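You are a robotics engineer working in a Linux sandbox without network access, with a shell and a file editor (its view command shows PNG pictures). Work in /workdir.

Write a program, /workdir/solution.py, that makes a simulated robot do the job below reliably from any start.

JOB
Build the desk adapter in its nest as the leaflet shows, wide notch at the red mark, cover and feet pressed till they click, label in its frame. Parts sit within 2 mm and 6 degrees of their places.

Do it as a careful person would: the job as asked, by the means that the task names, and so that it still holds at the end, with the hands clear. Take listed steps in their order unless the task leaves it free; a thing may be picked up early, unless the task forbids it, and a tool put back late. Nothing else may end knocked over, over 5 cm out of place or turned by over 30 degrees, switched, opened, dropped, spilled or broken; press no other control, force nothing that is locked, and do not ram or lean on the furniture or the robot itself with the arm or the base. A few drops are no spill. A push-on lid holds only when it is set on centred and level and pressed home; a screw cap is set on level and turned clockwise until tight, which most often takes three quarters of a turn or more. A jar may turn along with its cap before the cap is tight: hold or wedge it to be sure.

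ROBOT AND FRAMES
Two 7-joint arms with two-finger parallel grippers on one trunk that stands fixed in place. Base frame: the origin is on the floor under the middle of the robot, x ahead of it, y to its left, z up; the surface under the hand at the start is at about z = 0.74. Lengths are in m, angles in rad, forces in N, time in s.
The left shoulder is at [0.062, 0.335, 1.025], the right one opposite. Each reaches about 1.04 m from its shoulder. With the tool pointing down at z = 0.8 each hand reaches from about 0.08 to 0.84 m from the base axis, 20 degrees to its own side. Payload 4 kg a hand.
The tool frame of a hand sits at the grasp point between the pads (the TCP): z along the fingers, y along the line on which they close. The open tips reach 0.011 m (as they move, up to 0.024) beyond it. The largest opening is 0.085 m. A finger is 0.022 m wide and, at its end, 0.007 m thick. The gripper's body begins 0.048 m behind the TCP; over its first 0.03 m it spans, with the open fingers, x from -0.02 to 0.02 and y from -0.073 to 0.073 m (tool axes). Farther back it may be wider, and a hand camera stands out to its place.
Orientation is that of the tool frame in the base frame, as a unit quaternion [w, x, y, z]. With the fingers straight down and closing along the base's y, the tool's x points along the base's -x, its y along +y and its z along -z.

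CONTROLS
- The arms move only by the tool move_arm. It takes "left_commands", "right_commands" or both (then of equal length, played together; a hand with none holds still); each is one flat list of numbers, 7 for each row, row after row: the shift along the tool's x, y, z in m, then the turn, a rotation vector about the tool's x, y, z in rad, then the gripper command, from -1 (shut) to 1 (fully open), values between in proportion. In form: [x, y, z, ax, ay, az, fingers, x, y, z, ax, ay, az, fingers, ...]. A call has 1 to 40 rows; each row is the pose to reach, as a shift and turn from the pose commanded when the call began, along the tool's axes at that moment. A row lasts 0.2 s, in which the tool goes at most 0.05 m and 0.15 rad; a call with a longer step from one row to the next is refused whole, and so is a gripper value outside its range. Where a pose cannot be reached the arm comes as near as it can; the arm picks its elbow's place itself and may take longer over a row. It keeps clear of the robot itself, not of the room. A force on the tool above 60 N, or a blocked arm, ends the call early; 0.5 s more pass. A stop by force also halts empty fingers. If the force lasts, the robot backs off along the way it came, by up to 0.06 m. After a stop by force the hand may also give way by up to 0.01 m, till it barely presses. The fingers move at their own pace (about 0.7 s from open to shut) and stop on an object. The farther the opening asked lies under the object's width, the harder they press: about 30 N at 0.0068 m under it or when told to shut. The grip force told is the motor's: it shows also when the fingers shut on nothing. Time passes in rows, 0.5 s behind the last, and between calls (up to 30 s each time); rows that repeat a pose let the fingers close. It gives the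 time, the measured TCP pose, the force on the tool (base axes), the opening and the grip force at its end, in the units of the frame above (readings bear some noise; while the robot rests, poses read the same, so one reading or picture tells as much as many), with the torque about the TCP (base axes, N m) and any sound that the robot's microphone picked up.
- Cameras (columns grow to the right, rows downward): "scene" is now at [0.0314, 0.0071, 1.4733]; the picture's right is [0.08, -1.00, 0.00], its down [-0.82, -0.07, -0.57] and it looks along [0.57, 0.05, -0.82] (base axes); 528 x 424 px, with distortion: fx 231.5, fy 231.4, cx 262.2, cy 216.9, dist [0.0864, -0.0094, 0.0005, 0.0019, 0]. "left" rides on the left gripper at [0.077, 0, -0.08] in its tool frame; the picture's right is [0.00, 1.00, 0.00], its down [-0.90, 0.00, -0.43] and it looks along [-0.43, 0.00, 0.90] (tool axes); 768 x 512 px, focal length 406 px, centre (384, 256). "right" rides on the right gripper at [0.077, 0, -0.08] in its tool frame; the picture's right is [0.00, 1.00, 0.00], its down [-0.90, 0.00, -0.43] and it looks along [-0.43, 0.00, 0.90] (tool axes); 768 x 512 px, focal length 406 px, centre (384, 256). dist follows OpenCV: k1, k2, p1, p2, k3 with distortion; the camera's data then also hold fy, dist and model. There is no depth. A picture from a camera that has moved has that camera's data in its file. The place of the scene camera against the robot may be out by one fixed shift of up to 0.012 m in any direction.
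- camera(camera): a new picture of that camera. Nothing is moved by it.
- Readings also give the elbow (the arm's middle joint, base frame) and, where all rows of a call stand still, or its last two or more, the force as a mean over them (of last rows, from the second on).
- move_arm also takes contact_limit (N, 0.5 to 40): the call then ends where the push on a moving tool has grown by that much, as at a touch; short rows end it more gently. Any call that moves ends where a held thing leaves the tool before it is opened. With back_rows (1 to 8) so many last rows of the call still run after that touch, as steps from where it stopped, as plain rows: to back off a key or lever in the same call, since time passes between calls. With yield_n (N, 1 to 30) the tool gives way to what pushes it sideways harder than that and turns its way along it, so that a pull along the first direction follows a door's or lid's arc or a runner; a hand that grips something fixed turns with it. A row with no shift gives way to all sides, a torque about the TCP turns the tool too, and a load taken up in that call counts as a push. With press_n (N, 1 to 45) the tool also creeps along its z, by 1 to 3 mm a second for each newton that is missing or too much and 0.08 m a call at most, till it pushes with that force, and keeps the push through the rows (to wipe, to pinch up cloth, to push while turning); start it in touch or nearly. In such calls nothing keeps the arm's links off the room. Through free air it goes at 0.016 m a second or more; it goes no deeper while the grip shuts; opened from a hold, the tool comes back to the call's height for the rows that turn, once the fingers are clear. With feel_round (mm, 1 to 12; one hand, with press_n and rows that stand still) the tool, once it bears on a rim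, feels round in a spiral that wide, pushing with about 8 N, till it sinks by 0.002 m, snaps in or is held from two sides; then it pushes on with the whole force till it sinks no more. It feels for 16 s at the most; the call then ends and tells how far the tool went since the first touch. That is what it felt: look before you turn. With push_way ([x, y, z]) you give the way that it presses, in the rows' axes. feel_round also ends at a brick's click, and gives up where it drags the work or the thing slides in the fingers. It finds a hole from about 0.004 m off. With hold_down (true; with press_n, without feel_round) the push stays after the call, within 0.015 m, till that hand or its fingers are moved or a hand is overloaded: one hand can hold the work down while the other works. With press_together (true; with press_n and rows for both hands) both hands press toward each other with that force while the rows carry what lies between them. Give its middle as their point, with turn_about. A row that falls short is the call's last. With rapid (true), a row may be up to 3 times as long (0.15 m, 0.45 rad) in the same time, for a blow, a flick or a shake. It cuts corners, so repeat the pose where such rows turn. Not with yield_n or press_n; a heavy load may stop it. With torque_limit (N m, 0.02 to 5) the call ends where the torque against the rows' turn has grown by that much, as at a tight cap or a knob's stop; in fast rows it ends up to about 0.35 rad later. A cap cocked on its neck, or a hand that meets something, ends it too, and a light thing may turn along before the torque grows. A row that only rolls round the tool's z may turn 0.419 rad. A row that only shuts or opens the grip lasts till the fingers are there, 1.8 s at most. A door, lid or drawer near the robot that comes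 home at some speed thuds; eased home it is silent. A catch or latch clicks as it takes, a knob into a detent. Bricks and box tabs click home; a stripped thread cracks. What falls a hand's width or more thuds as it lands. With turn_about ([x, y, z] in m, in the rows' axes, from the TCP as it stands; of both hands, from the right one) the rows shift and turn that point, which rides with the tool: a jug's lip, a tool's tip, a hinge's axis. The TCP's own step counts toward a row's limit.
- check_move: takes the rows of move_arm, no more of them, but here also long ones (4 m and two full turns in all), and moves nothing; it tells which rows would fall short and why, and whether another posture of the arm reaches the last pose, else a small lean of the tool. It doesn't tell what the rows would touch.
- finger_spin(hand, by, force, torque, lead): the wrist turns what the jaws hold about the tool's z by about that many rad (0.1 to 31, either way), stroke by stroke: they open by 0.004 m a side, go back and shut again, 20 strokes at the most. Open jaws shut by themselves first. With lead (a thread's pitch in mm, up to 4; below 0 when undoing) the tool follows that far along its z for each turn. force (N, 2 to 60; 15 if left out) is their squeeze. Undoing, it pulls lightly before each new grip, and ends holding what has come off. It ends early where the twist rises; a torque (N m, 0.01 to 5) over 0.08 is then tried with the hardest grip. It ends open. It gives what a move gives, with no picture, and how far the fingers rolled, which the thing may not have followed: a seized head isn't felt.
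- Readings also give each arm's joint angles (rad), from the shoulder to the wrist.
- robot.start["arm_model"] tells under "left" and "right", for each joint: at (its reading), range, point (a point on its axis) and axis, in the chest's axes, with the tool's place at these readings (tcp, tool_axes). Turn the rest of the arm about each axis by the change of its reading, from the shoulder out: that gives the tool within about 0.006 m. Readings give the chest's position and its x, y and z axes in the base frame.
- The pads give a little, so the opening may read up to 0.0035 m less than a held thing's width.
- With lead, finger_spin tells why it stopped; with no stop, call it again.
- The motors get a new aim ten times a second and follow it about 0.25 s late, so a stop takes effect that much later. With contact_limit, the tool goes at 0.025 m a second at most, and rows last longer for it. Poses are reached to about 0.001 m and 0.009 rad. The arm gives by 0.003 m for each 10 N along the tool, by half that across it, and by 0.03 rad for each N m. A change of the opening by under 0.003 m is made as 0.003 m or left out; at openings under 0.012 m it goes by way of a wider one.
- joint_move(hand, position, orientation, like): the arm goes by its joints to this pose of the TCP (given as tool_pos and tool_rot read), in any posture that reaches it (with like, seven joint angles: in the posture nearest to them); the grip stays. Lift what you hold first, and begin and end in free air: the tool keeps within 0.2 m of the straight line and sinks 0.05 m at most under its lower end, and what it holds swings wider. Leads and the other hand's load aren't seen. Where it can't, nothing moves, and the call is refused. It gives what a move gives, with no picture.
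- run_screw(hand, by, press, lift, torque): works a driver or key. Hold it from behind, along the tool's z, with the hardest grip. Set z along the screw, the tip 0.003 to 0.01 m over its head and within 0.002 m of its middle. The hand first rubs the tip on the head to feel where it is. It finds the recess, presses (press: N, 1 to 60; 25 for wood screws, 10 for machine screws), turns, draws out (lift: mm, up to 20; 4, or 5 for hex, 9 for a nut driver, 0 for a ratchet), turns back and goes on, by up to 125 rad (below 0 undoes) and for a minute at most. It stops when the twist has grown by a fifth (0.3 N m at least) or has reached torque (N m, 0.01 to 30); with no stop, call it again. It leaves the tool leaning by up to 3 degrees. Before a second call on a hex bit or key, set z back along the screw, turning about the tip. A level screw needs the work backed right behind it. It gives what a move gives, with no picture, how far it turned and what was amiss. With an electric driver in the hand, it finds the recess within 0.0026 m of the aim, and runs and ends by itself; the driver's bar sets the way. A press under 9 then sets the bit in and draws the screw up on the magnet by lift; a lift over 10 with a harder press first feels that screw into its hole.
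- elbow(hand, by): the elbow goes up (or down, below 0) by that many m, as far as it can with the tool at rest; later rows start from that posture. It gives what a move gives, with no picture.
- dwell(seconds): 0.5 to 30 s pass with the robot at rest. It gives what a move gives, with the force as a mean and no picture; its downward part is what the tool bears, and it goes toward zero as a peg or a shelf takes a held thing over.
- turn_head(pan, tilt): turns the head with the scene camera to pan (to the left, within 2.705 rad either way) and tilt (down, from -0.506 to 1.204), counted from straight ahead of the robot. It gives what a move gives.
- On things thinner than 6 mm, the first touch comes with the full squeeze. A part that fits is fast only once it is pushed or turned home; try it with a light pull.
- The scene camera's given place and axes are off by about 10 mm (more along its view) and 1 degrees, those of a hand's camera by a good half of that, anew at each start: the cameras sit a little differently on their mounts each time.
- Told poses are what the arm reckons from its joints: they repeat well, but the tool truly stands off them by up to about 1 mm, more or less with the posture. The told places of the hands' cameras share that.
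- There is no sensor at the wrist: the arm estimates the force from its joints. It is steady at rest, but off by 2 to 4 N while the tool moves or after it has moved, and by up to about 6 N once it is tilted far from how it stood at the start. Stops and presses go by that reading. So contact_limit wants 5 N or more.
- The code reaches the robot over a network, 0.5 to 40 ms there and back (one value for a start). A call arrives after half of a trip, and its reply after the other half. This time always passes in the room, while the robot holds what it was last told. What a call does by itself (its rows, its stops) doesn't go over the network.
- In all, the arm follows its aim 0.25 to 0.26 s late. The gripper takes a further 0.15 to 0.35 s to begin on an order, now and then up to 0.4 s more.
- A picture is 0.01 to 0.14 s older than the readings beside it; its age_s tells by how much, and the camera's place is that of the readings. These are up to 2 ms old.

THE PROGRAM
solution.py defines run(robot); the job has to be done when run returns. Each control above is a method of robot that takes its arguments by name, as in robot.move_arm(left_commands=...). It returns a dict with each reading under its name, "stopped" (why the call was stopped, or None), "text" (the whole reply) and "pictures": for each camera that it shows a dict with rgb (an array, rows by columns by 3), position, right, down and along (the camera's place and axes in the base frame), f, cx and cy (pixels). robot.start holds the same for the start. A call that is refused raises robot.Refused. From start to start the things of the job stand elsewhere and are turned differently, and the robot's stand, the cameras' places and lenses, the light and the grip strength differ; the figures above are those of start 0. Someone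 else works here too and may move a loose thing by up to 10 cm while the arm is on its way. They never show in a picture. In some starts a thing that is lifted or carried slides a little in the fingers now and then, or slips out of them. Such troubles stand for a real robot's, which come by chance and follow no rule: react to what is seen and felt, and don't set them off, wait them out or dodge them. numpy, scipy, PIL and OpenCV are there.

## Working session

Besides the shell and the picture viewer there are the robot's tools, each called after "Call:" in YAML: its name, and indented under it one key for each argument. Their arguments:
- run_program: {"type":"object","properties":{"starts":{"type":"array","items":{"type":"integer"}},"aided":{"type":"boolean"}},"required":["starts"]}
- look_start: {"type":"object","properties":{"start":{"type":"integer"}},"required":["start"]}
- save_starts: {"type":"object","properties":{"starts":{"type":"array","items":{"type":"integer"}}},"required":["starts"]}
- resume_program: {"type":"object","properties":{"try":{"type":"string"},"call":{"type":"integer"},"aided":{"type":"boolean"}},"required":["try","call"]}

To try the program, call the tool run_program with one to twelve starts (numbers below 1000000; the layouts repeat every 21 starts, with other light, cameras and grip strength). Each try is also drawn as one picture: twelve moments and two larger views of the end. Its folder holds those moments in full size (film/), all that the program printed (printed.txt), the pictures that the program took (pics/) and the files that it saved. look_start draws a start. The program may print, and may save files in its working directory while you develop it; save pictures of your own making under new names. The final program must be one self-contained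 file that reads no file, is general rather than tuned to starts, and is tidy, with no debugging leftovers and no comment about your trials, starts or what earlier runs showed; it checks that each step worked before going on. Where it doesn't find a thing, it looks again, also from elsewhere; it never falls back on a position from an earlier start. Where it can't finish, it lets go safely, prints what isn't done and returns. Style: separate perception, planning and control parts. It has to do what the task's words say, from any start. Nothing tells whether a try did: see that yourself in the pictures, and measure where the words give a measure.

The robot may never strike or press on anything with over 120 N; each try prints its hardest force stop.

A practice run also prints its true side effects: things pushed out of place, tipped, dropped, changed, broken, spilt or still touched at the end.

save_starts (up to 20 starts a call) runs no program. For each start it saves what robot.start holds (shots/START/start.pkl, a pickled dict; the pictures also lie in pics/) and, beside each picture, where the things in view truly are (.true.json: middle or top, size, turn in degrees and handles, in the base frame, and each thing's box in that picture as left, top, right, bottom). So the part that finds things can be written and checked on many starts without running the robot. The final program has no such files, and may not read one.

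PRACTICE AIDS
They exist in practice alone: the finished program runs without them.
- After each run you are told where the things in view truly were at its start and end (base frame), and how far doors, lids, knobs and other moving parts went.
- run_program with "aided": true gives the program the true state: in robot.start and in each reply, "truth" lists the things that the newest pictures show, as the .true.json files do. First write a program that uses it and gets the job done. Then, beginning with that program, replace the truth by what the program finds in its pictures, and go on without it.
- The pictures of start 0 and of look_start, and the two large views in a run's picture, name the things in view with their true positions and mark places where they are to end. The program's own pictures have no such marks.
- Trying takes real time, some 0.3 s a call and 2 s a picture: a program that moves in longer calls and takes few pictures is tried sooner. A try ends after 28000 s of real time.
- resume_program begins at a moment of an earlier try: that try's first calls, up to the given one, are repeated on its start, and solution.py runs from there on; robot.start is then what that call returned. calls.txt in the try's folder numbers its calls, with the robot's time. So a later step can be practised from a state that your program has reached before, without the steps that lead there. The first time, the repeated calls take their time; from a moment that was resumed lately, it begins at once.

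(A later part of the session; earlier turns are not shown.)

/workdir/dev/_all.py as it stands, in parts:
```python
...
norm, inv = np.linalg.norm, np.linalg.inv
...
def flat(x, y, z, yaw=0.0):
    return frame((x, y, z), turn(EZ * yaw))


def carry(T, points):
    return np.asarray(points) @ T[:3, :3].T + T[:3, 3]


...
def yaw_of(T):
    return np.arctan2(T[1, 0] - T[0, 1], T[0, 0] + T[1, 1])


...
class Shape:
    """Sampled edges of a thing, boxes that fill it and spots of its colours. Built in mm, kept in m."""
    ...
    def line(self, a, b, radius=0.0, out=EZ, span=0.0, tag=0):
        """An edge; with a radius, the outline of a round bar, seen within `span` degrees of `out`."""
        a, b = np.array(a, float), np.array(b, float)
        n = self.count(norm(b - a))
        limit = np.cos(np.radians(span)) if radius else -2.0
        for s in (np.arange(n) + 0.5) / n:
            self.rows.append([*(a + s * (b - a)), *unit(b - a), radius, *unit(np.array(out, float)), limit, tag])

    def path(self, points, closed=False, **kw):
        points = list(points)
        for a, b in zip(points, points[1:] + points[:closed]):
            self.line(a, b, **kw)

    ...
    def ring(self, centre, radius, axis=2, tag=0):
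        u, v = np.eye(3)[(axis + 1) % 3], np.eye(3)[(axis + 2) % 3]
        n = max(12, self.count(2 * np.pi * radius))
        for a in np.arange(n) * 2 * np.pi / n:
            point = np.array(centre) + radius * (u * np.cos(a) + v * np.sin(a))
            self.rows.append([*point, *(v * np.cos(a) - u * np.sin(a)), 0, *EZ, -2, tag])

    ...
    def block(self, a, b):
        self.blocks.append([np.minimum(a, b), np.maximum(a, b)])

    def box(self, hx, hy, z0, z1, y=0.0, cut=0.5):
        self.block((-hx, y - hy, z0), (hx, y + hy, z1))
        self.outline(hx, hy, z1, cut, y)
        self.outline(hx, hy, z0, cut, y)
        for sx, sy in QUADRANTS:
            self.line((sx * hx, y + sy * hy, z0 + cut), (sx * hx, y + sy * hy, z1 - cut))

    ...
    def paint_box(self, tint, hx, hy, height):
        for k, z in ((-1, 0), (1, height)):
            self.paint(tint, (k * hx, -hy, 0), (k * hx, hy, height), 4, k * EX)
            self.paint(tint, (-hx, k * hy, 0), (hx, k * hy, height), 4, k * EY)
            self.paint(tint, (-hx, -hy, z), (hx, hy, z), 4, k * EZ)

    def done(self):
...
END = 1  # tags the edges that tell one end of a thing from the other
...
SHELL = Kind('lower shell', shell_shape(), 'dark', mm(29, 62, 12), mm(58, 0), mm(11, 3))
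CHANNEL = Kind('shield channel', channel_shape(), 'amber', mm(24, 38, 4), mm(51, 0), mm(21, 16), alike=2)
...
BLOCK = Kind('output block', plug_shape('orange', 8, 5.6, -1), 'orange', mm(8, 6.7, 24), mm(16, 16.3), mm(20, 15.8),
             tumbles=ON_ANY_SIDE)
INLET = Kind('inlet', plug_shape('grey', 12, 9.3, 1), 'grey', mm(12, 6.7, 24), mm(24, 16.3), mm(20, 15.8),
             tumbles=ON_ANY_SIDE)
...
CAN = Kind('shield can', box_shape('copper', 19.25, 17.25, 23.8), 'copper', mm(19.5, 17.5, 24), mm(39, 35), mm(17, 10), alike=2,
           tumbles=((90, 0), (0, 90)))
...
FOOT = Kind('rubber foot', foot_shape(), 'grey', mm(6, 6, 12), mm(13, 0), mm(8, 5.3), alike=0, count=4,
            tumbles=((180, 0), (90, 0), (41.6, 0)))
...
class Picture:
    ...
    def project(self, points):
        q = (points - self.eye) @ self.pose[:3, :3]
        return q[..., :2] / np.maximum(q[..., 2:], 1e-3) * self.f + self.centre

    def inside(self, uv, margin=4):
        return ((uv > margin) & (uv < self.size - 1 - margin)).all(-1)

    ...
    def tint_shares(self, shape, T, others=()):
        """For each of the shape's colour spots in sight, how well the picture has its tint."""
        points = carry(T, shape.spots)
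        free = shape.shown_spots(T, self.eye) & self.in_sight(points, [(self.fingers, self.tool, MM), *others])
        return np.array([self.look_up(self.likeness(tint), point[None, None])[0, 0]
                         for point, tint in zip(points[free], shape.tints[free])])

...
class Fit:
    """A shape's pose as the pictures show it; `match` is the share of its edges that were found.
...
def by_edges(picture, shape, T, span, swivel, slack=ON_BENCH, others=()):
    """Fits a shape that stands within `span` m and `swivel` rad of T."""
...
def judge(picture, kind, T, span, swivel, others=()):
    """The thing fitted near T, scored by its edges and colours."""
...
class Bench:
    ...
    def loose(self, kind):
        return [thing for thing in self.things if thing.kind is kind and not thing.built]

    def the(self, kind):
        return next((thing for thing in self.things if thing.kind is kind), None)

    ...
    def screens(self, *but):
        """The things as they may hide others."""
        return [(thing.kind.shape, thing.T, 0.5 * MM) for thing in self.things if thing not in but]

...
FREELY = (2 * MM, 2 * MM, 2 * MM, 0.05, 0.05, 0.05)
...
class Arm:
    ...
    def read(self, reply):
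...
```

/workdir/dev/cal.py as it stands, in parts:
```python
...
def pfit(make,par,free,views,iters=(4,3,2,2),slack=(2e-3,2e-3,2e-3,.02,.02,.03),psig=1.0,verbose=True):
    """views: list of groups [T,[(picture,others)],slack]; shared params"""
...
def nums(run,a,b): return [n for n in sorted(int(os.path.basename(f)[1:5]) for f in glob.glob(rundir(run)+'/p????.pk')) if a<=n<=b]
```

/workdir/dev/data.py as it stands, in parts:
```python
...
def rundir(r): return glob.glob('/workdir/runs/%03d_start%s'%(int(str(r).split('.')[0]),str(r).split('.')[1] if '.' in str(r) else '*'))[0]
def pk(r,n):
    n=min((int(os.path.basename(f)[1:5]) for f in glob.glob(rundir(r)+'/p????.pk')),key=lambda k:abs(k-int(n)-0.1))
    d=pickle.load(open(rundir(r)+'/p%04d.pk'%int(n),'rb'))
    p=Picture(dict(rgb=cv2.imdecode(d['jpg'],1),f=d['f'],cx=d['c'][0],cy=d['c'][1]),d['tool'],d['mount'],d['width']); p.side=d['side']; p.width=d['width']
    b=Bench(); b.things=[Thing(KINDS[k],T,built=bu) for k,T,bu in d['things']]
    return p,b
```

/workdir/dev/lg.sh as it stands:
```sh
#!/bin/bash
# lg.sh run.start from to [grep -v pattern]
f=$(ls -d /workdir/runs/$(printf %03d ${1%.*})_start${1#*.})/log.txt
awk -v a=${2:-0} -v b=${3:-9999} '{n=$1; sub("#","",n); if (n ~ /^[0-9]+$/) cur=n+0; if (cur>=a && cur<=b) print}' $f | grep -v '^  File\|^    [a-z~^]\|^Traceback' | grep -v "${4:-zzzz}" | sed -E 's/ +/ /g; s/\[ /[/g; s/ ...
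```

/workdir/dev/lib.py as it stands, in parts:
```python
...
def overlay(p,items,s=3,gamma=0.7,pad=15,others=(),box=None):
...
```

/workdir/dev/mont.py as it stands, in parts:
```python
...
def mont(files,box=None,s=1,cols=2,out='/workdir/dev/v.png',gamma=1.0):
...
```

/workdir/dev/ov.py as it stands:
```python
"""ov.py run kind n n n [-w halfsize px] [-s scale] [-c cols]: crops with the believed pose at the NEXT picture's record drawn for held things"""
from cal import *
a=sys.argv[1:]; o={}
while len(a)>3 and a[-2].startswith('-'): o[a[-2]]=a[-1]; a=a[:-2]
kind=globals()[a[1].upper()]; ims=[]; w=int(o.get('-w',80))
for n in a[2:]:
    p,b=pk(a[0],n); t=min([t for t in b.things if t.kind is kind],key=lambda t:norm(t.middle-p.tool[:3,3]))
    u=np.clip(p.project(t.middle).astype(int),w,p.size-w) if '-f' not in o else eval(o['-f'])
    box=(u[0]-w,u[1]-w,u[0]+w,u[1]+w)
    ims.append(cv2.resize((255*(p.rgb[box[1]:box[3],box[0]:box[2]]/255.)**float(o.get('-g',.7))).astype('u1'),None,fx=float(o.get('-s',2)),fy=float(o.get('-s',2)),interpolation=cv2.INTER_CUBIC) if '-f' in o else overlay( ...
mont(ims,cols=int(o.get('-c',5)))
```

View /workdir/dev/v.png

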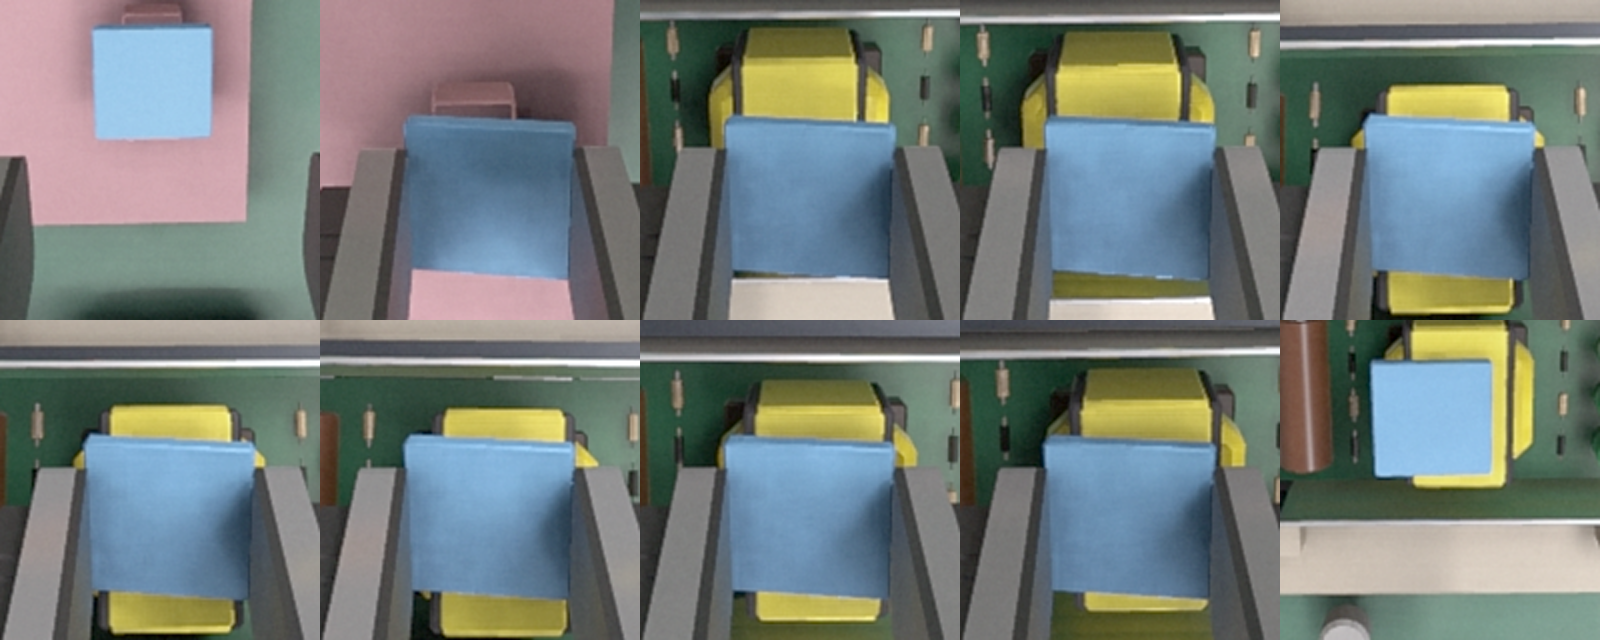

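```bash
cd /workdir; f(){ W=135 dev/lg.sh $1 $2 $3 'miss\|held m[0-9.]* =\|probe True\|plan\|press_n\|contact_limit' | sed 's/ free.*\] m/ f/'; }; f 16.0 125 403 | head -70
```

```text
 126 240 held m0.4 [0.0 -0.0 0.7 -0. 1.0 -0.0] w 23.9
 128 242 held m0.5 [0.8 0.0 -0.5 0.1 1.7 0.0] w 23.9
 130 243 held m0.4 = w 23.9
 132 245 held m0.5 [0.3 0.0 -0.4 -0.0 0.3 0.0] w 23.9
 133 247 probe False F [0.2 -0.8 0.8] end [0.7 -0.2 17.5]
 134 247 held m0.4 = w 23.9
 136 254 held m0.3 [0.0 -0.1 -0.0 0.0 -0. 0.] w 23.9
 140 258 inspect False [3.3 -1.8 1. -3.1 -5.1 2.1] m0.6 f0.6 tint 0.89/26
 142 261 inspect True [1.3 -0.8 0.3 -0.0 0.0 0.0] m0.5 f0.5 tint 0.84/24
 142 261 === STEP 5 thermal pad
 144 263 close True pad [706.4 193.7 758.1] y3 t0 s0.9 m1.00
 150 270 held m0.5 [1.7 0.0 0.0 -0.0 -0.0 0.0] w 23.9
 151 272 pick True w 23.9 pad [707.1 191.5 758.3] y2 t0 s0.5 m1.00
 153 275 held m0.4 = w 23.9
 155 276 held m0.5 = w 23.9
 157 277 held m0.5 = w 23.9
 159 279 held m0.6 = w 23.9
 163 284 inspect False [-1.8 0.3 0.1 0. 0.0 -0.1] m0.9 f0.9 tint 1.00/16
 165 286 inspect True [-0.8 0.2 -0.2 0.0 0.0 -0.4] m0.6 f0.9 tint 1.00/16
 165 286 === STEP 6 shield can
 168 294 close True can [538.4 -197.7 740.3] y22 t0 s0.7 m0.17
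 174 300 held m0.7 [-0.3 0.0 0.1 -0. -0.3 -0.0] w 34.8
 175 302 pick True w 34.8 can [538.3 -197.1 740.4] y22 t0 s0.7 m0.17
 177 306 held m0.8 [0.5 -0.0 -0.6 -0.0 0.3 0.0] w 34.8
 179 307 held m0.8 = w 34.8
 181 309 held m0.7 = w 34.8
 182 310 probe False F [0.9 -0.4 3.7] end [-0.1 0.5 23.8]
 183 310 held m0.8 = w 34.8
 185 318 held m0.7 = w 34.8
 189 322 inspect True [0.4 -1.7 0.2 -0.0 -0.0 0.1] m0.8 f0.9 tint 1.00/16
 189 322 === STEP 7 cover
 194 330 notch -0.59
 196 335 notch -1.92
 196 335 close True cover [416.2 138.1 739.1] y27 t0 s0.6 m2.52
 202 342 held m0.8 [-0.2 0.0 -0.2 -0.1 0.2 -0.3] w 58.0
 203 343 pick True w 58.0 cover [418.1 137.9 739.4] y27 t0 s0.8 m2.52
 205 348 held m0.8 = w 58.0
 207 349 held m0.8 = w 58.0
 209 350 held m0.8 = w 58.0
 210 352 probe False F [0.7 -1.1 1.3] end [2.4 -0.0 10.1]
 211 352 held m0.8 = w 58.0
 213 357 held m0.8 [-0.0 -0.0 -0.2 0.0 0.4 0.1] w 58.0
 215 359 held m0.8 = w 58.0
 217 360 held m0.8 = w 58.0
 219 362 held m0.8 = w 58.0
 220 364 probe False F [0.4 -2.3 0.2] end [0.8 -0.3 9.2]
 221 364 held m0.8 = w 58.0
 223 368 held m0.8 = w 58.0
 225 370 held m0.8 = w 58.0
 227 371 held m0.8 = w 58.0
 229 372 held m0.8 = w 58.0
 230 375 probe False F [-0.6 -1.7 1.4] end [1.5 -0.2 9.3]
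 231 375 held m0.8 = w 58.0
 233 392 held m0.7 [0.0 -0.0 -0.3 0.0 -2. 0.1] w 58.0
 237 397 inspect False [0.4 5.5 2.2 -4.7 0.2 -1.1] m0.8 f0.8 tint 0.95/36
 239 401 inspect False [0.5 6.1 3. -4.3 0.4 -1.1] m0.7 f0.7 tint 0.93/36
 241 406 inspect False [0.6 6.1 2.9 -4.4 -0.1 -1.1] m0.7 f0.7 tint 0.94/36
 244 411 probe False F [1.6 -2.9 3.3] end [0.7 -0.3 9.6]
 246 415 press False
 248 416 inspect False [-0. 4.8 2.6 -4.5 -0.0 -1.2] m0.6 f0.6 tint 0.69/36
 250 420 inspect False [0.5 5.5 3.1 -5.0 -0.4 -0.9] m0.6 f0.6 tint 0.92/36
 252 425 inspect False [0.5 4.9 3.0 -4.3 -0.1 -1.1] m0.6 f0.6 tint 0.98/36
 256 429 notch 1.29
 258 433 notch 1.96
 258 433 close True cover [614.3 84.1 773.1] y-91 t4 s0.8 m3.25
 264 444 held m0.8 [-0.2 -0.0 -0.4 -0.0 -0.0 -0.0] w 58.0
 265 445 pick True w 58.0 cover [614.2 85.5 773.4] y-91 t4 s0.8 m3.25
 267 446 held m0.8 = w 58.0
 269 448 held m0.8 = w 58.0
 271 449 held m0.8 = w 58.0
```

```bash
cd /workdir/dev; python ov.py 16.0 inlet 122 124 126 132 134 136 140 142 163 189 -f '(384,300)' -w 110 -s 1.45 -c 5 -g 0.6; cd ..; W=135 dev/lg.sh 16.0 118 136 | sed 's/track.*//'
```

```text
 118 217 held m0.5 [0.3 -0.0 -0.4 -0.0 0.2 0.0] w 23.9
 118 217 miss [2.0 0.3 31.7 0.5 0.1 -0.1] 
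 120 218 held m0.5 [0.3 -0.1 -0.4 0.0 -0.2 0.0] w 23.9
 120 218 miss [0.2 0.6 23.4 -0.0 0.0 -0.2] 
 122 220 held m0.5 = w 23.9
 122 220 miss [0.0 -0.6 16.5 -0.1 0.1 -0.1] 
 #123 {'contact_limit': 7}  touch
 123 223 probe False F [-2. -1.8 1.6] end [-0.2 -1.8 6.8]
 124 223 held m0.4 [-1.1 0.0 -0.9 0.0 0.4 -0.0] w 23.9
 124 223 miss [0.6 -0.7 6.2 0.3 0.1 -0.2] 
 #125 {'press_n': 12, 'feel_round': 2.5}   [0.0037, -0.0011, -0.0021]
 126 240 held m0.4 [0.0 -0.0 0.7 -0. 1.0 -0.0] w 23.9
 126 240 miss [1.5 3.3 3.3 1.4 0.2 1.6] 
 128 242 held m0.5 [0.8 0.0 -0.5 0.1 1.7 0.0] w 23.9
 128 242 miss [2.6 1.1 22.9 3.1 -0.5 0.3] 
 130 243 held m0.4 = w 23.9
 130 243 miss [0.4 -0.2 23. 0.2 -0.2 -0.2] 
 132 245 held m0.5 [0.3 0.0 -0.4 -0.0 0.3 0.0] w 23.9
 132 245 miss [0.1 0.5 17.2 0.1 0.2 0.3] 
 #133 {'contact_limit': 7}  touch
 133 247 probe False F [0.2 -0.8 0.8] end [0.7 -0.2 17.5]
 134 247 held m0.4 = w 23.9
 134 247 miss [-0.3 0.9 15.4 0.3 0.1 0.1] 
 #135 {'press_n': 12, 'feel_round': 2.5}   [0.0031, -0.0012, -0.011] |  it sank and bears again, or is held from two sides
 136 254 held m0.3 [0.0 -0.1 -0.0 0.0 -0. 0.] w 23.9
```

View /workdir/dev/v.png

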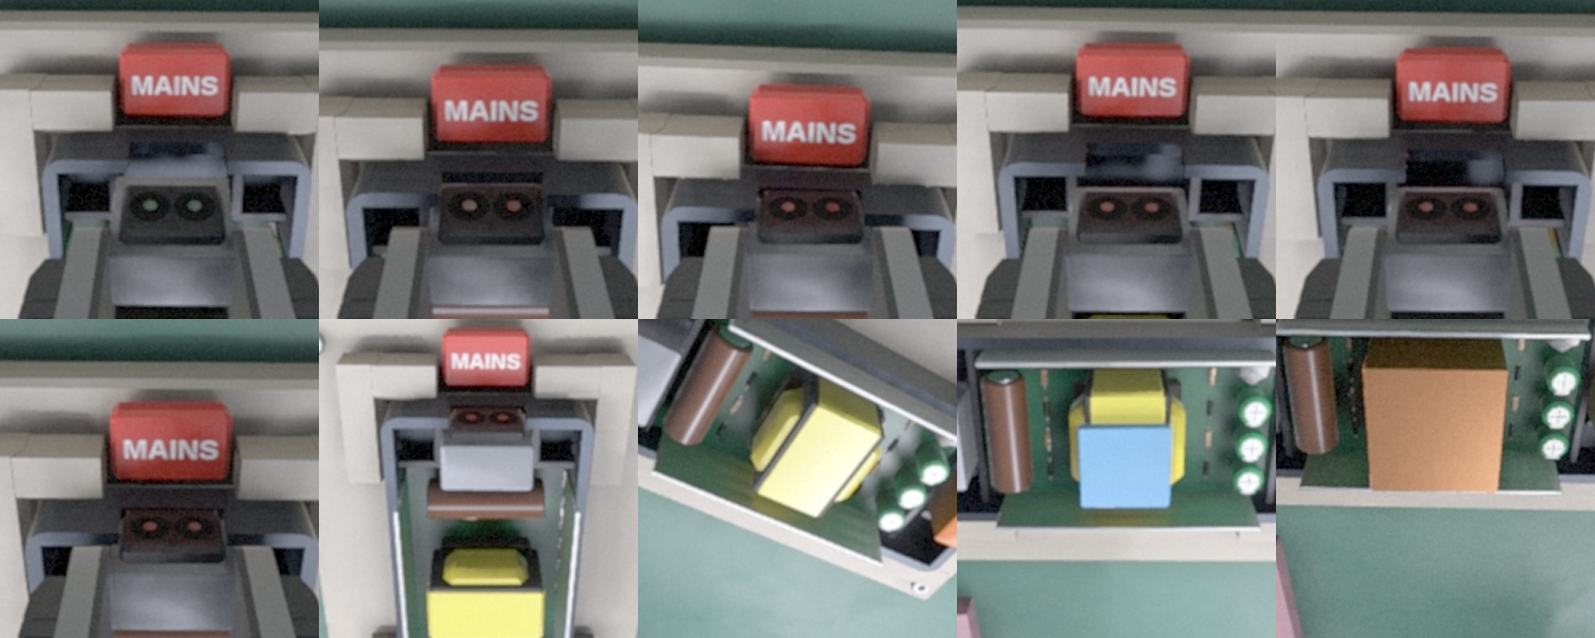

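```bash
cd /workdir; W=135 dev/lg.sh 16.0 100 117 | sed 's/track.*//'; echo; W=135 dev/lg.sh 16.0 272 403 'miss\|held m\|probe True\|contact_limit' | sed 's/ free.*\] m/ f/' | tail -32;
```

```text
 100 184 held m0.6 = w 16.0
 100 184 miss [-0.2 0.5 7.5 0.1 0.2 -0.0] 
 #101 {'press_n': 12, 'feel_round': 2.5}   [-0.0043, -0.0019, -0.0094] |  it sank and bears again, or is held from two sides
 102 192 held m0.7 = w 16.0
 102 192 miss [0.5 -3.6 -2.0 0.1 0.7 -0.1] 
 106 196 inspect True [0.8 -1.4 0.0 -0. -0.0 -0.5] m0.7 free [1.9 0.5 2.6 0.6 -2.9 1.3] m0.8 tint 0.71/22
 106 196 === STEP 4 inlet
 108 198 close True inlet [737.0 27.1 739.9] y7 t0 s0.8 m0.20
 108 198 plan ('left', 'final', 'lean -8/-8 roll -0 head 1 open 16')
 113 210 probe True F [-0.6 -1.6 2.] end [-0.9 -2.1 0.1]
 115 211 held m0.5 [0.9 0.0 -1.4 -0.1 -9.8 0.0] w 23.9
 116 213 pick True w 23.9 inlet [735.5 28.7 742.2] y7 t10 s0.5 m0.20

 272 451 probe False F [0.4 0.4 2.7] end [0.3 0.3 5.0]
 #274 {'press_n': 12, 'feel_round': 2.5}   [-0.0013, -0.0002, -0.0045] | heard: snap |  it sank and bears again, or is held from two si
 279 461 inspect True [0.2 -0.2 -1.3 0.1 0.0 -0.2] m0.9 f0.9 tint 0.92/36
 279 461 === STEP 8 rubber foot
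 281 463 close True foot [504.0 225.1 740.1] y-0 t0 s0.8 m0.12
 281 463 plan ('left', 'final', 'lean 0/0 roll -0 head -0 open 16')
 288 472 pick True w 12.3 foot [502.9 225.7 739.5] y-1 t1 s0.6 m0.12
 #297 {'press_n': 25} heard: snap
 301 487 inspect True [-0.1 0.2 0.1 -0.0 0. 0.] m0.8 f0.8 tint 1.00/16
 301 487 === STEP 9 rubber foot
 303 491 close False foot [579.6 250.8 739.9] y-2 t0 s0.0 m0.00
 305 493 close True foot [720.2 370.5 740.1] y0 t0 s0.8 m0.07
 305 493 plan ('left', 'final', 'lean -0/0 roll -0 head -1 open 16')
 312 500 pick True w 12.7 foot [721.1 370.6 740.1] y3 t0 s0.5 m0.07
 #321 {'press_n': 25} heard: snap
 325 515 inspect True [0.6 0.8 0.1 -0.0 0. -0.] m0.8 f0.8 tint 1.00/16
 325 515 === STEP 10 rubber foot
 327 517 close True foot [601.8 -15.6 740.1] y3 t0 s0.8 m0.13
 327 517 plan ('left', 'final', 'lean 0/0 roll -0 head -0 open 16')
 334 526 pick True w 12.3 foot [601.7 -15.1 739.8] y5 t0 s0.5 m0.13
 #343 {'press_n': 25} heard: snap
 347 541 inspect True [-0.1 0.3 0.1 -0.0 0. 0.] m0.7 f0.7 tint 1.00/16
 347 541 === STEP 11 rubber foot
 360 559 survey nest [609.7 85.6 740.1] y-90 t0 s0.8 m0.25; feeder [588.3 362.4 739.0] y-88 t0 s0.8 m0.01
 372 584 survey nest [609.7 85.6 740.1] y-90 t0 s0.8 m0.25; feeder [588.3 362.4 739.0] y-88 t0 s0.8 m0.01; foot [815.6 -320.2 740.0] y-
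 374 590 close False foot [813.7 -311.2 746.4] y10 t90 s0.0 m0.01
 388 613 survey nest [609.7 85.6 740.1] y-90 t0 s0.8 m0.25; feeder [588.3 362.4 739.0] y-88 t0 s0.8 m0.01
 400 638 survey nest [609.7 85.6 740.1] y-90 t0 s0.8 m0.25; feeder [588.3 362.4 739.0] y-88 t0 s0.8 m0.01; foot [797.5 272.9 741.3] y-1
 403 653 close True foot [783.3 269.0 746.5] y82 t90 s0.6 m0.06
 403 653 plan None
 ~~~~~~^^^
<run_path>.GaveUp: the rubber foot is out of reach
```

```bash
cd /workdir; f(){ W=135 dev/lg.sh $1 $2 $3 'miss\|held m[0-9.]* =\|probe True\|contact_limit' | sed 's/ free.*\] m/ f/'; }; f 16.3 16 400 | grep -v 'held m\|close True\|plan.*final' | cut -c1-110| head -56; 
```

```text
 16 53 close False shell [796.5 -203.6 740.1] y19 t0 s0.0 m0.00
 30 75 survey nest [661.1 85.5 740.4] y-90 t0 s0.8 m0.27; feeder [529.7 356.9 739.5] y-80 t0 s0.8 m0.10; cover
 #39 {}  the held thing left the tool
 39 91 pick True w 47.9 shell [720.1 -196.2 740.4] y-159 t0 s0.6 m0.12
 45 98 inspect False [0.0 0.6 -0.1 0.0 -0.0 1.4] m0.1 f0.1 tint 0.01/32
 47 101 inspect False [0.9 0.5 0. 0.0 0.0 -0.0] m0.1 f0.1 tint 0.00/32
 50 108 inspect False [-1. 0.1 -0.6 -0.0 0.0 0.0] m0.1 f0.1 tint 0.00/32
 52 110 close False shell [660.5 86.4 752.0] y-90 t0 s0.0 m0.03
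 64 130 survey nest [659.2 86.1 740.5] y-90 t0 s0.8 m0.27; feeder [529.7 356.9 739.5] y-80 t0 s0.8 m0.10; cove
 73 144 pick True w 58.1 shell [720.5 -196.3 740.1] y-159 t0 s0.6 m0.10
 85 156 inspect True [-0.4 0.0 -0.2 0.0 0.0 0.0] m0.8 f0.8 tint 0.82/32
 85 156 === STEP 1 shield channel
 95 173 pick True w 50.7 channel [785.6 40.4 739.6] y-93 t0 s0.8 m1.00
 102 180 probe False F [-1. 1.4 3.4] end [-1.8 -2.3 2.7]
 107 185 inspect True [0.7 0.2 -0.2 0.0 -0.0 0.1] m0.9 f0.9 tint 0.67/43
 107 185 === STEP 2 circuit board
 118 205 pick True w 30.9 board [495.2 -147.9 740.0] y-49 t0 s0.6 m0.27
 130 218 inspect True [0.0 0.1 -0.0 0.1 -0. -0.1] m0.7 f0.7 tint 1.00/29
 130 218 === STEP 3 output block
 140 234 pick True w 16.0 block [796.0 -62.0 740.0] y-54 t1 s0.7 m0.29
 152 247 inspect True [-0.1 0.0 0.0 -0.0 0.0 0.7] m0.8 f0.9 tint 0.87/22
 152 247 === STEP 4 inlet
 162 263 pick True w 24.1 inlet [560.6 -241.2 739.8] y-147 t1 s0.5 m0.23
 169 272 probe False F [-0.5 0.8 3.4] end [-0.8 0.7 12.3]
 #171 {'press_n': 12, 'feel_round': 2.5}   [-0.0036, -0.0024, -0.007] |  it sank and bears again, or is held f
 179 293 probe False F [0. 1.3 4.] end [0.2 0.0 15.0]
 #181 {'press_n': 12, 'feel_round': 2.5}   [-0.0033, 0.0018, -0.0132] |  it sank and bears again, or is held f
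 186 303 inspect True [-0.9 0.6 0.0 0. -0. 0.3] m0.8 f0.8 tint 1.00/24
 186 303 === STEP 5 thermal pad
 195 313 pick True w 24.1 pad [662.9 248.6 757.6] y-7 t0 s0.6 m1.00
 207 326 inspect True [0.9 -0.1 0.0 0. 0.0 0.2] m0.9 f0.9 tint 1.00/16
 207 326 === STEP 6 shield can
 211 333 pick False w 50.7 can [475.2 45.5 740.1] y19 t0 s0.8 m0.25
 224 352 survey nest [661.0 85.6 740.2] y-90 t0 s0.8 m0.27; feeder [529.7 356.9 739.5] y-80 t0 s0.8 m0.10; cov
 229 363 pick False w 51.3 can [474.0 45.6 740.1] y19 t0 s0.7 m0.27
 240 378 survey nest [661.0 85.6 740.2] y-90 t0 s0.8 m0.27; feeder [529.7 356.9 739.5] y-80 t0 s0.8 m0.10; cov
 245 389 pick False w 51.3 can [474. 45.8 740.3] y19 t0 s0.6 m0.26
 258 408 survey nest [661.0 85.6 740.2] y-90 t0 s0.8 m0.27; feeder [529.7 356.9 739.5] y-80 t0 s0.8 m0.10; cov
 263 421 pick False w 51.3 can [473.8 45.9 740.2] y19 t0 s0.6 m0.26
 274 437 survey nest [661.0 85.6 740.2] y-90 t0 s0.8 m0.27; feeder [529.7 356.9 739.5] y-80 t0 s0.8 m0.10; cov
 279 447 pick False w 51.3 can [473.6 46. 740.3] y19 t0 s0.6 m0.28
 292 467 survey nest [661.0 85.6 740.2] y-90 t0 s0.8 m0.27; feeder [529.7 356.9 739.5] y-80 t0 s0.8 m0.10; cov
 297 478 pick False w 51.3 can [473.8 45.8 740.5] y19 t0 s0.6 m0.27
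 308 494 survey nest [661.0 85.6 740.2] y-90 t0 s0.8 m0.27; feeder [529.7 356.9 739.5] y-80 t0 s0.8 m0.10; cov
 313 505 pick False w 51.3 can [474.3 45.7 740.4] y19 t0 s0.6 m0.29
 326 524 survey nest [661.0 85.6 740.2] y-90 t0 s0.8 m0.27; feeder [529.7 356.9 739.5] y-80 t0 s0.8 m0.10; cov
 331 535 pick False w 51.3 can [473.8 45.6 740.3] y19 t0 s0.6 m0.26
 ~~~~~~^^^
<run_path>.GaveUp: the shield can would not go in
```

```bash
cd /workdir/dev; cat > t6.py <<'EOF'
from cal import *
ims=[]
for r,n,k in(('16.3',16,SHELL),('16.3',211,CAN),('16.3',229,CAN),('16.4',44,CHANNEL),('16.0',303,FOOT),('16.14',63,CHANNEL)):
    p,b=pk(r,n); t=min(b.loose(k),key=lambda t:norm(t.middle-p.eye)); s=judge(p,k,t.T,5e-3,0.1,b.screens(t)); f=by_edges(p,k.shape,t.T,5e-3,.1); sh=p.tint_shares(k.shape,s.T,b.screens(t))
    print(k.name,'%.2f %.2f'%(s.score,f.match),sh.mean() if len(sh) else None); ims.append(overlay(p,[(k.shape,s.T)],s=0.68,box=(0,0,768,512)))
    uv=p.project(carry(s.T,k.shape.spots)).astype(int); uv=uv[p.inside(uv)]; print([np.percentile(c[uv[:,1],uv[:,0]],[10,50,90]).round(2) for c in p.colours])
mont(ims,cols=3)
EOF
python t6.py; cd ..; W=135 dev/lg.sh 16.3 30 40; W=135 dev/lg.sh 16.10 100 400 'held m[0-9.]* =\|probe True\|contact_limit' | sed 's/ free.*\] m/ f/; s/track.*//' | cut -c1-100 | tail -42
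```

```text
lower shell 0.01 0.03 0.0
[array([-0.08,  0.15,  0.18]), array([-0.35, -0.32, -0.27]), array([-0.14, -0.13, -0.1 ])]
shield can 0.44 0.88 0.0
[array([-1.03,  0.63,  0.64]), array([-0.04, -0.03,  0.23]), array([-0.57, -0.18, -0.09])]
shield can 0.44 0.89 0.0
[array([-1.03,  0.63,  0.63]), array([-0.04, -0.03,  0.24]), array([-0.52, -0.17, -0.07])]
shield channel 0.52 0.87 0.1615368
[array([-0.13,  0.17,  0.46]), array([0.1 , 0.2 , 0.27]), array([-0.66, -0.37, -0.18])]
rubber foot 0.00 0.01 None
[array([-0.55, -0.52, -0.5 ]), array([-0.07, -0.06, -0.05]), array([0.07, 0.08, 0.09])]
shield channel 0.84 0.68 1.0
[array([-0.14,  0.01,  0.15]), array([-0.3 ,  0.34,  0.36]), array([-1.1 , -0.95, -0.03])]
 30 75 survey nest [661.1 85.5 740.4] y-90 t0 s0.8 m0.27; feeder [529.7 356.9 739.5] y-80 t0 s0.8 m0.10; cover [490.0 196.1 739.3] y-6 
 32 81 close True shell [720.1 -195.7 740.0] y-159 t0 s0.8 m0.12
 32 81 plan ('right', 'final', 'lean 8/8 roll -0 head -0 open 16')
 36 88 probe True F [-1.1 1.9 1.] end [0.5 -0.6 0.3]
 38 89 held m0.6 [0.4 -0.0 -0.0 0.0 0.2 0.0] w 58.1
 #39 {}  the held thing left the tool
 39 91 pick True w 47.9 shell [720.1 -196.2 740.4] y-159 t0 s0.6 m0.12
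 141 220 held m0.3 [0.0 -0.0 -0.1 -0.0 -0.8 0.0] w 24.1
 141 220 miss [-0.5 0.8 4.9 -1.2 -0.1 0.4] 
 #142 {'press_n': 12, 'feel_round': 2.5}   [0.0006, -0.0011, -0.0001]
 143 237 held m0.4 [0.3 -0. -0.8 0. -0.6 -0.0] w 24.1
 143 237 miss [-0.1 1.4 5.6 -2.0 0.5 0.9] 
 145 239 held m0.5 = w 24.1
 145 239 miss [4.7 0.5 22.2 -2.0 -0.8 -0.2] 
 147 240 held m0.5 = w 24.1
 147 240 miss [0.5 -0.1 22.6 -0.0 0.1 -0.2] 
 149 242 held m0.4 = w 24.1
 149 242 miss [0.4 -0.0 17.4 -0.0 0.0 -0.3] 
 150 244 probe False F [0.3 -0.7 1.4] end [0.9 -0.0 8.1]
 151 244 held m0.3 [0.1 -0.0 -0.2 -0.0 -0.2 -0.0] w 24.1
 151 244 miss [-0.4 1.4 6.1 0.2 0.0 -0.0] 
 #152 {'press_n': 12, 'feel_round': 2.5}   [0.0023, 0.0019, -0.0004]
 153 262 held m0.5 [-11.1 0.3 6.4 -0.0 -25.8 0.0] w 24.1
 153 262 miss [-1.5 -11.6 -0.6 -26.4 -0.5 0.7] 
 155 264 held m0.5 = w 24.1
 155 264 miss [-0.7 -11.1 16.4 -25.5 0.1 -0.2] 
 157 266 held m0.4 [0.3 -0.3 -0.4 -0. 0.2 -0.0] w 24.1
 157 266 miss [-0.7 -0.2 24.0 -0.0 0.6 -0.3] 
 159 268 held m0.7 [-2.8 -0.1 2.1 -0. -5.0 0.0] w 24.1
 159 268 miss [-0.2 -2.1 12.9 -5.0 0.1 -0.3] 
 160 270 probe False F [-1.7 -0.9 0.6] end [-1.2 -0.2 8.3]
 161 270 held m0.6 = w 24.1
 161 270 miss [0.2 -0.9 6.4 -1.2 0.1 -0.2] 
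 #162 {'press_n': 12, 'feel_round': 2.5}   [-0.0092, 0.0033, -0.0071] |  it sank and bears again, or
 163 284 held m0.5 = w 24.1
 163 284 miss [-2. -8.7 -0.0 -0.3 -0.4 -4.0] 
 167 289 inspect False [-0.2 4.2 -3.7 5.8 -1.9 -0.1] m0.6 f0.7 tint 0.35/24
 169 291 inspect False [-1.2 -2.6 0.8 -10.2 0.6 0.3] m0.5 f0.5 tint 0.36/26
 171 295 inspect False [-1.5 -2.5 1.5 -10.2 1.4 -0.1] m0.4 f0.4 tint 0.09/22
 177 302 close False inlet [655.8 -14.2 756.7] y109 t10 s0.4 m0.02
 189 321 survey nest [610.5 -14.6 740.8] y-90 t0 s0.8 m0.27; feeder [512.1 254.1 738.9] y-72 t0 s0.8
 191 331 close False inlet [816.3 -413.3 739.9] y180 t0 s0.1 m0.05
 205 355 survey nest [610.5 -14.6 740.8] y-90 t0 s0.8 m0.27; feeder [512.1 254.1 738.9] y-72 t0 s0.8
 207 364 close False inlet [727.3 -423.1 739.9] y-179 t0 s0.2 m0.02
 219 383 survey nest [610.5 -14.6 740.8] y-90 t0 s0.8 m0.27; feeder [512.1 254.1 738.9] y-72 t0 s0.8
 229 440 close True inlet [798.0 -31.1 749.4] y-63 t90 s0.5 m0.01
 229 440 plan None
 ~~~~~~^^^
<run_path>.GaveUp: the inlet is out of reach
```

View /workdir/dev/v.png

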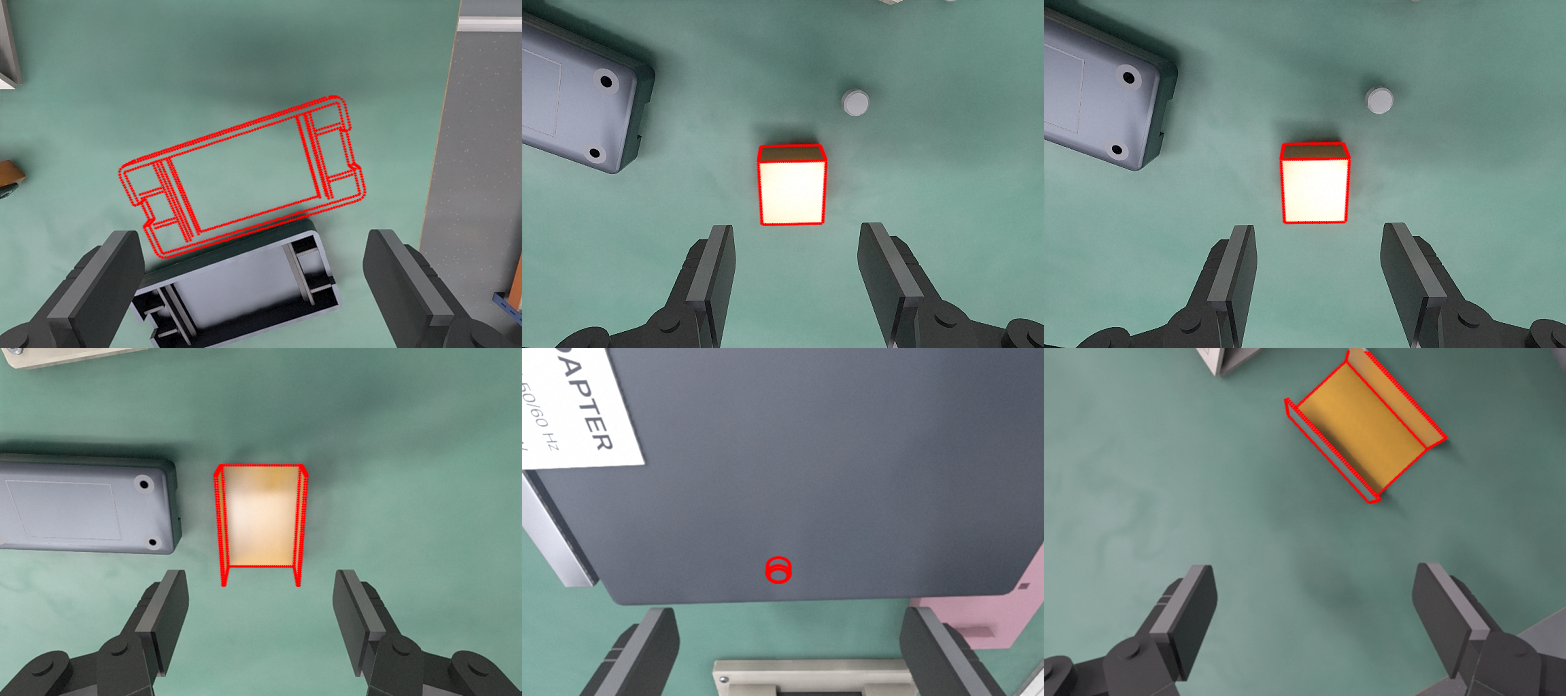

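```bash
cd /workdir/dev; cat > t6.py <<'EOF'
from cal import *
ims=[]
def crop(p,k,T,c,w,s,draw=True):
    u=np.clip(p.project(carry(T,c)).astype(int),w,p.size-w); box=(u[0]-w,u[1]-w,u[0]+w,u[1]+w)
    im=cv2.resize((255*(p.rgb[box[1]:box[3],box[0]:box[2]]/255.)**.55).astype('u1'),None,fx=s,fy=s,interpolation=cv2.INTER_CUBIC)
    return overlay(p,[(k.shape,T)],s=s,box=box,gamma=.55) if draw else im
for r,n in(('16.3',38),('16.3',85),('16.1',16),('16.14',41)):
    p,b=pk(r,n); t=b.the(SHELL); T=Fit(SHELL.shape,t.T,[p],FREELY).T
    e=min([(0,k*.05,0.01) for k in(1,-1)],key=lambda e:norm(p.project(carry(T,e))-(384,200)))
    ims.append(crop(p,SHELL,T,e,80,2.5))
for r,n in(('16.0',108),('16.0',115),('16.3',154),('16.1',123)):
    p,b=pk(r,n); t=b.the(INLET); T=by_edges(p,INLET.shape,t.T,4e-3,.05).T
    ims.append(crop(p,INLET,T,(0,0,.012),50,4))
mont(ims,cols=4)
EOF
python t6.py
```

```text
(no output)
```

View /workdir/dev/v.png

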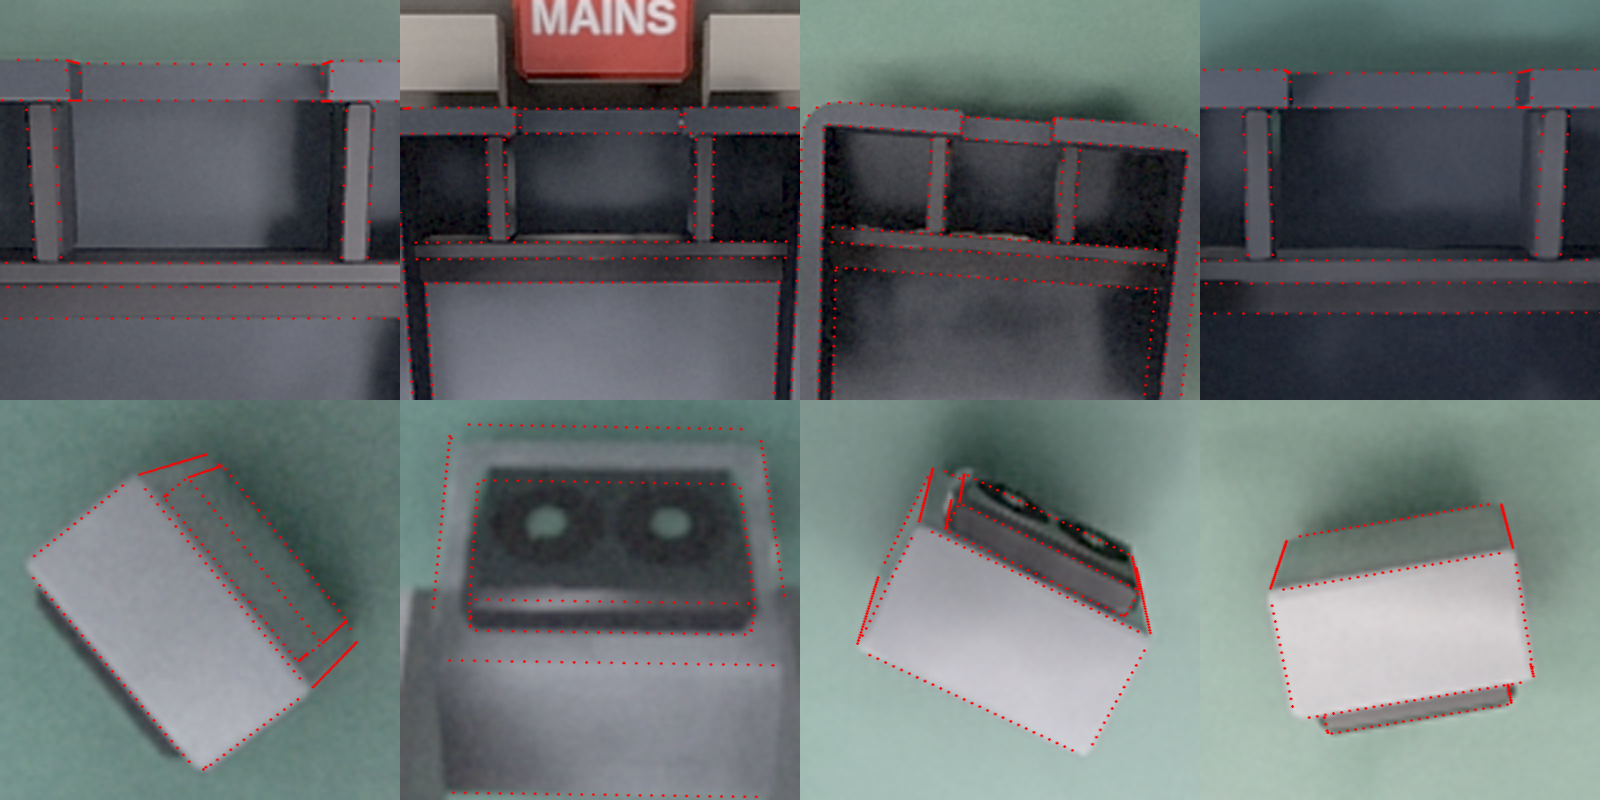

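```bash
cd /workdir/dev; cat > t5.py <<'EOF'
from cal import *
import re
def plug(facing,half,nose,hy=6.6,top=23.7,ny=9.5,nt=19,nb=7,bot=0.2,px=4.3,pz=13,pr=1.3,pR=4):
    s=Shape(0.8)
    s.box(half,hy,bot,top,cut=1.0); s.paint_box('grey',half,hy,24)
    back,front=facing*hy,facing*ny
    s.block((-nose,0,nb),(nose,front,nt))
    s.path([(-nose,front,nb),(-nose,front,nt),(nose,front,nt),(nose,front,nb)],True,tag=END)
    s.line((-nose,back,nt),(nose,back,nt),tag=END)
    for x in(-nose,nose): s.path([(x,back,nb),(x,back,nt),(x,front,nt)],tag=END)
    if facing>0:
        for x in(-px,px): s.ring((x,front,pz),pr,axis=1,tag=END)
    return s.done()
def groups(kind,word,sh):
    v=[]
    for r in('16.0','16.1','16.3','16.10','15.1'):
        L=open(rundir(r)+'/log.txt').read().split('\n')
        i=[k for k,l in enumerate(L) if re.search('pick True.*'+word,l)][0]; n1=int(L[i].split()[0]); n0=int([l for l in L[:i] if 'close True '+word in l][-1].split()[0])
        ns=nums(r,n0,n1); hov=pk(r,ns[1])[1]; t=hov.loose(kind)[0]
        for n in ns:
            p,b=pk(r,n); t2=b.loose(kind)[0]; T=flat(*t2.T[:2,3],.74,yaw_of(t.T))
            f=by_edges(p,sh,T,4e-3,0.06,(6e-3,6e-3,1e-5,1e-5,1e-5,.1))
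            v.append([f.T,[(p,b.screens(t2))],(3e-3,3e-3,3e-4,.002,.002,.1)])
    return v
ims=[]
for kind,word,par,free in((INLET,'inlet',dict(facing=1,half=11.9,nose=9.8),'half nose hy top ny nt nb bot px pz pr'),(BLOCK,'block',dict(facing=-1,half=7.9,nose=5.8),'half nose hy top ny nt nb bot')):
    par={**dict(hy=6.6,top=23.7,ny=9.5,nt=19,nb=7,bot=0.2,px=4.3,pz=13,pr=1.3),**par}
    v=groups(kind,word,plug(**par)); par=pfit(plug,par,free.split(),v,psig=0.7,iters=(5,4,3,2,2)); print(np.array([x[0][2,3]*1e3-740 for x in v]).round(1))
    v=[x for x in v if x[1][0][0].width<0.03 or carry(inv(x[0]),x[1][0][0].eye)[1]*par['facing']>0.03]
    ims+=[overlay(x[1][0][0],[(plug(**par),x[0])],s=3,gamma=.55,pad=8) for x in v[:6]]
mont(ims,cols=6)
EOF
python t5.py
```

```text
{'half': (11.92, 0.03), 'nose': (9.74, 0.02), 'hy': (6.69, 0.02), 'top': (23.08, 0.25), 'ny': (9.5, 0.03), 'nt': (20.46, 0.25), 'nb': (7.03, 0.28), 'bot': (0.85, 0.29), 'px': (4.36, 0.04), 'pz': (12.38, 0.27), 'pr': (1.24, 0.03)} match [0.7  0.73 0.59 0.84 0.86 0.71 0.7  0.7  0.54 0.7  0.78 0.74 0.74 0.83]
[-0.1 -0.   0.2  0.2 -0.3 -0.2 -0.6 -0.6 -0.2  0.5  0.9  0.7 -0.  -0.3]
{'half': (8.01, 0.02), 'nose': (5.57, 0.03), 'hy': (6.62, 0.02), 'top': (22.77, 0.3), 'ny': (9.61, 0.04), 'nt': (19.74, 0.31), 'nb': (6.93, 0.49), 'bot': (0.27, 0.36)} match [0.76 0.79 0.69 0.69 0.94 0.81 0.77 0.81 0.71 0.65 0.84 0.64 0.72 0.93]
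[ 0.1 -0.4 -0.1 -0.2  0.3  0.3 -0.4  0.2  0.3  0.1 -0.3 -0.4 -0.1  0.5]
```

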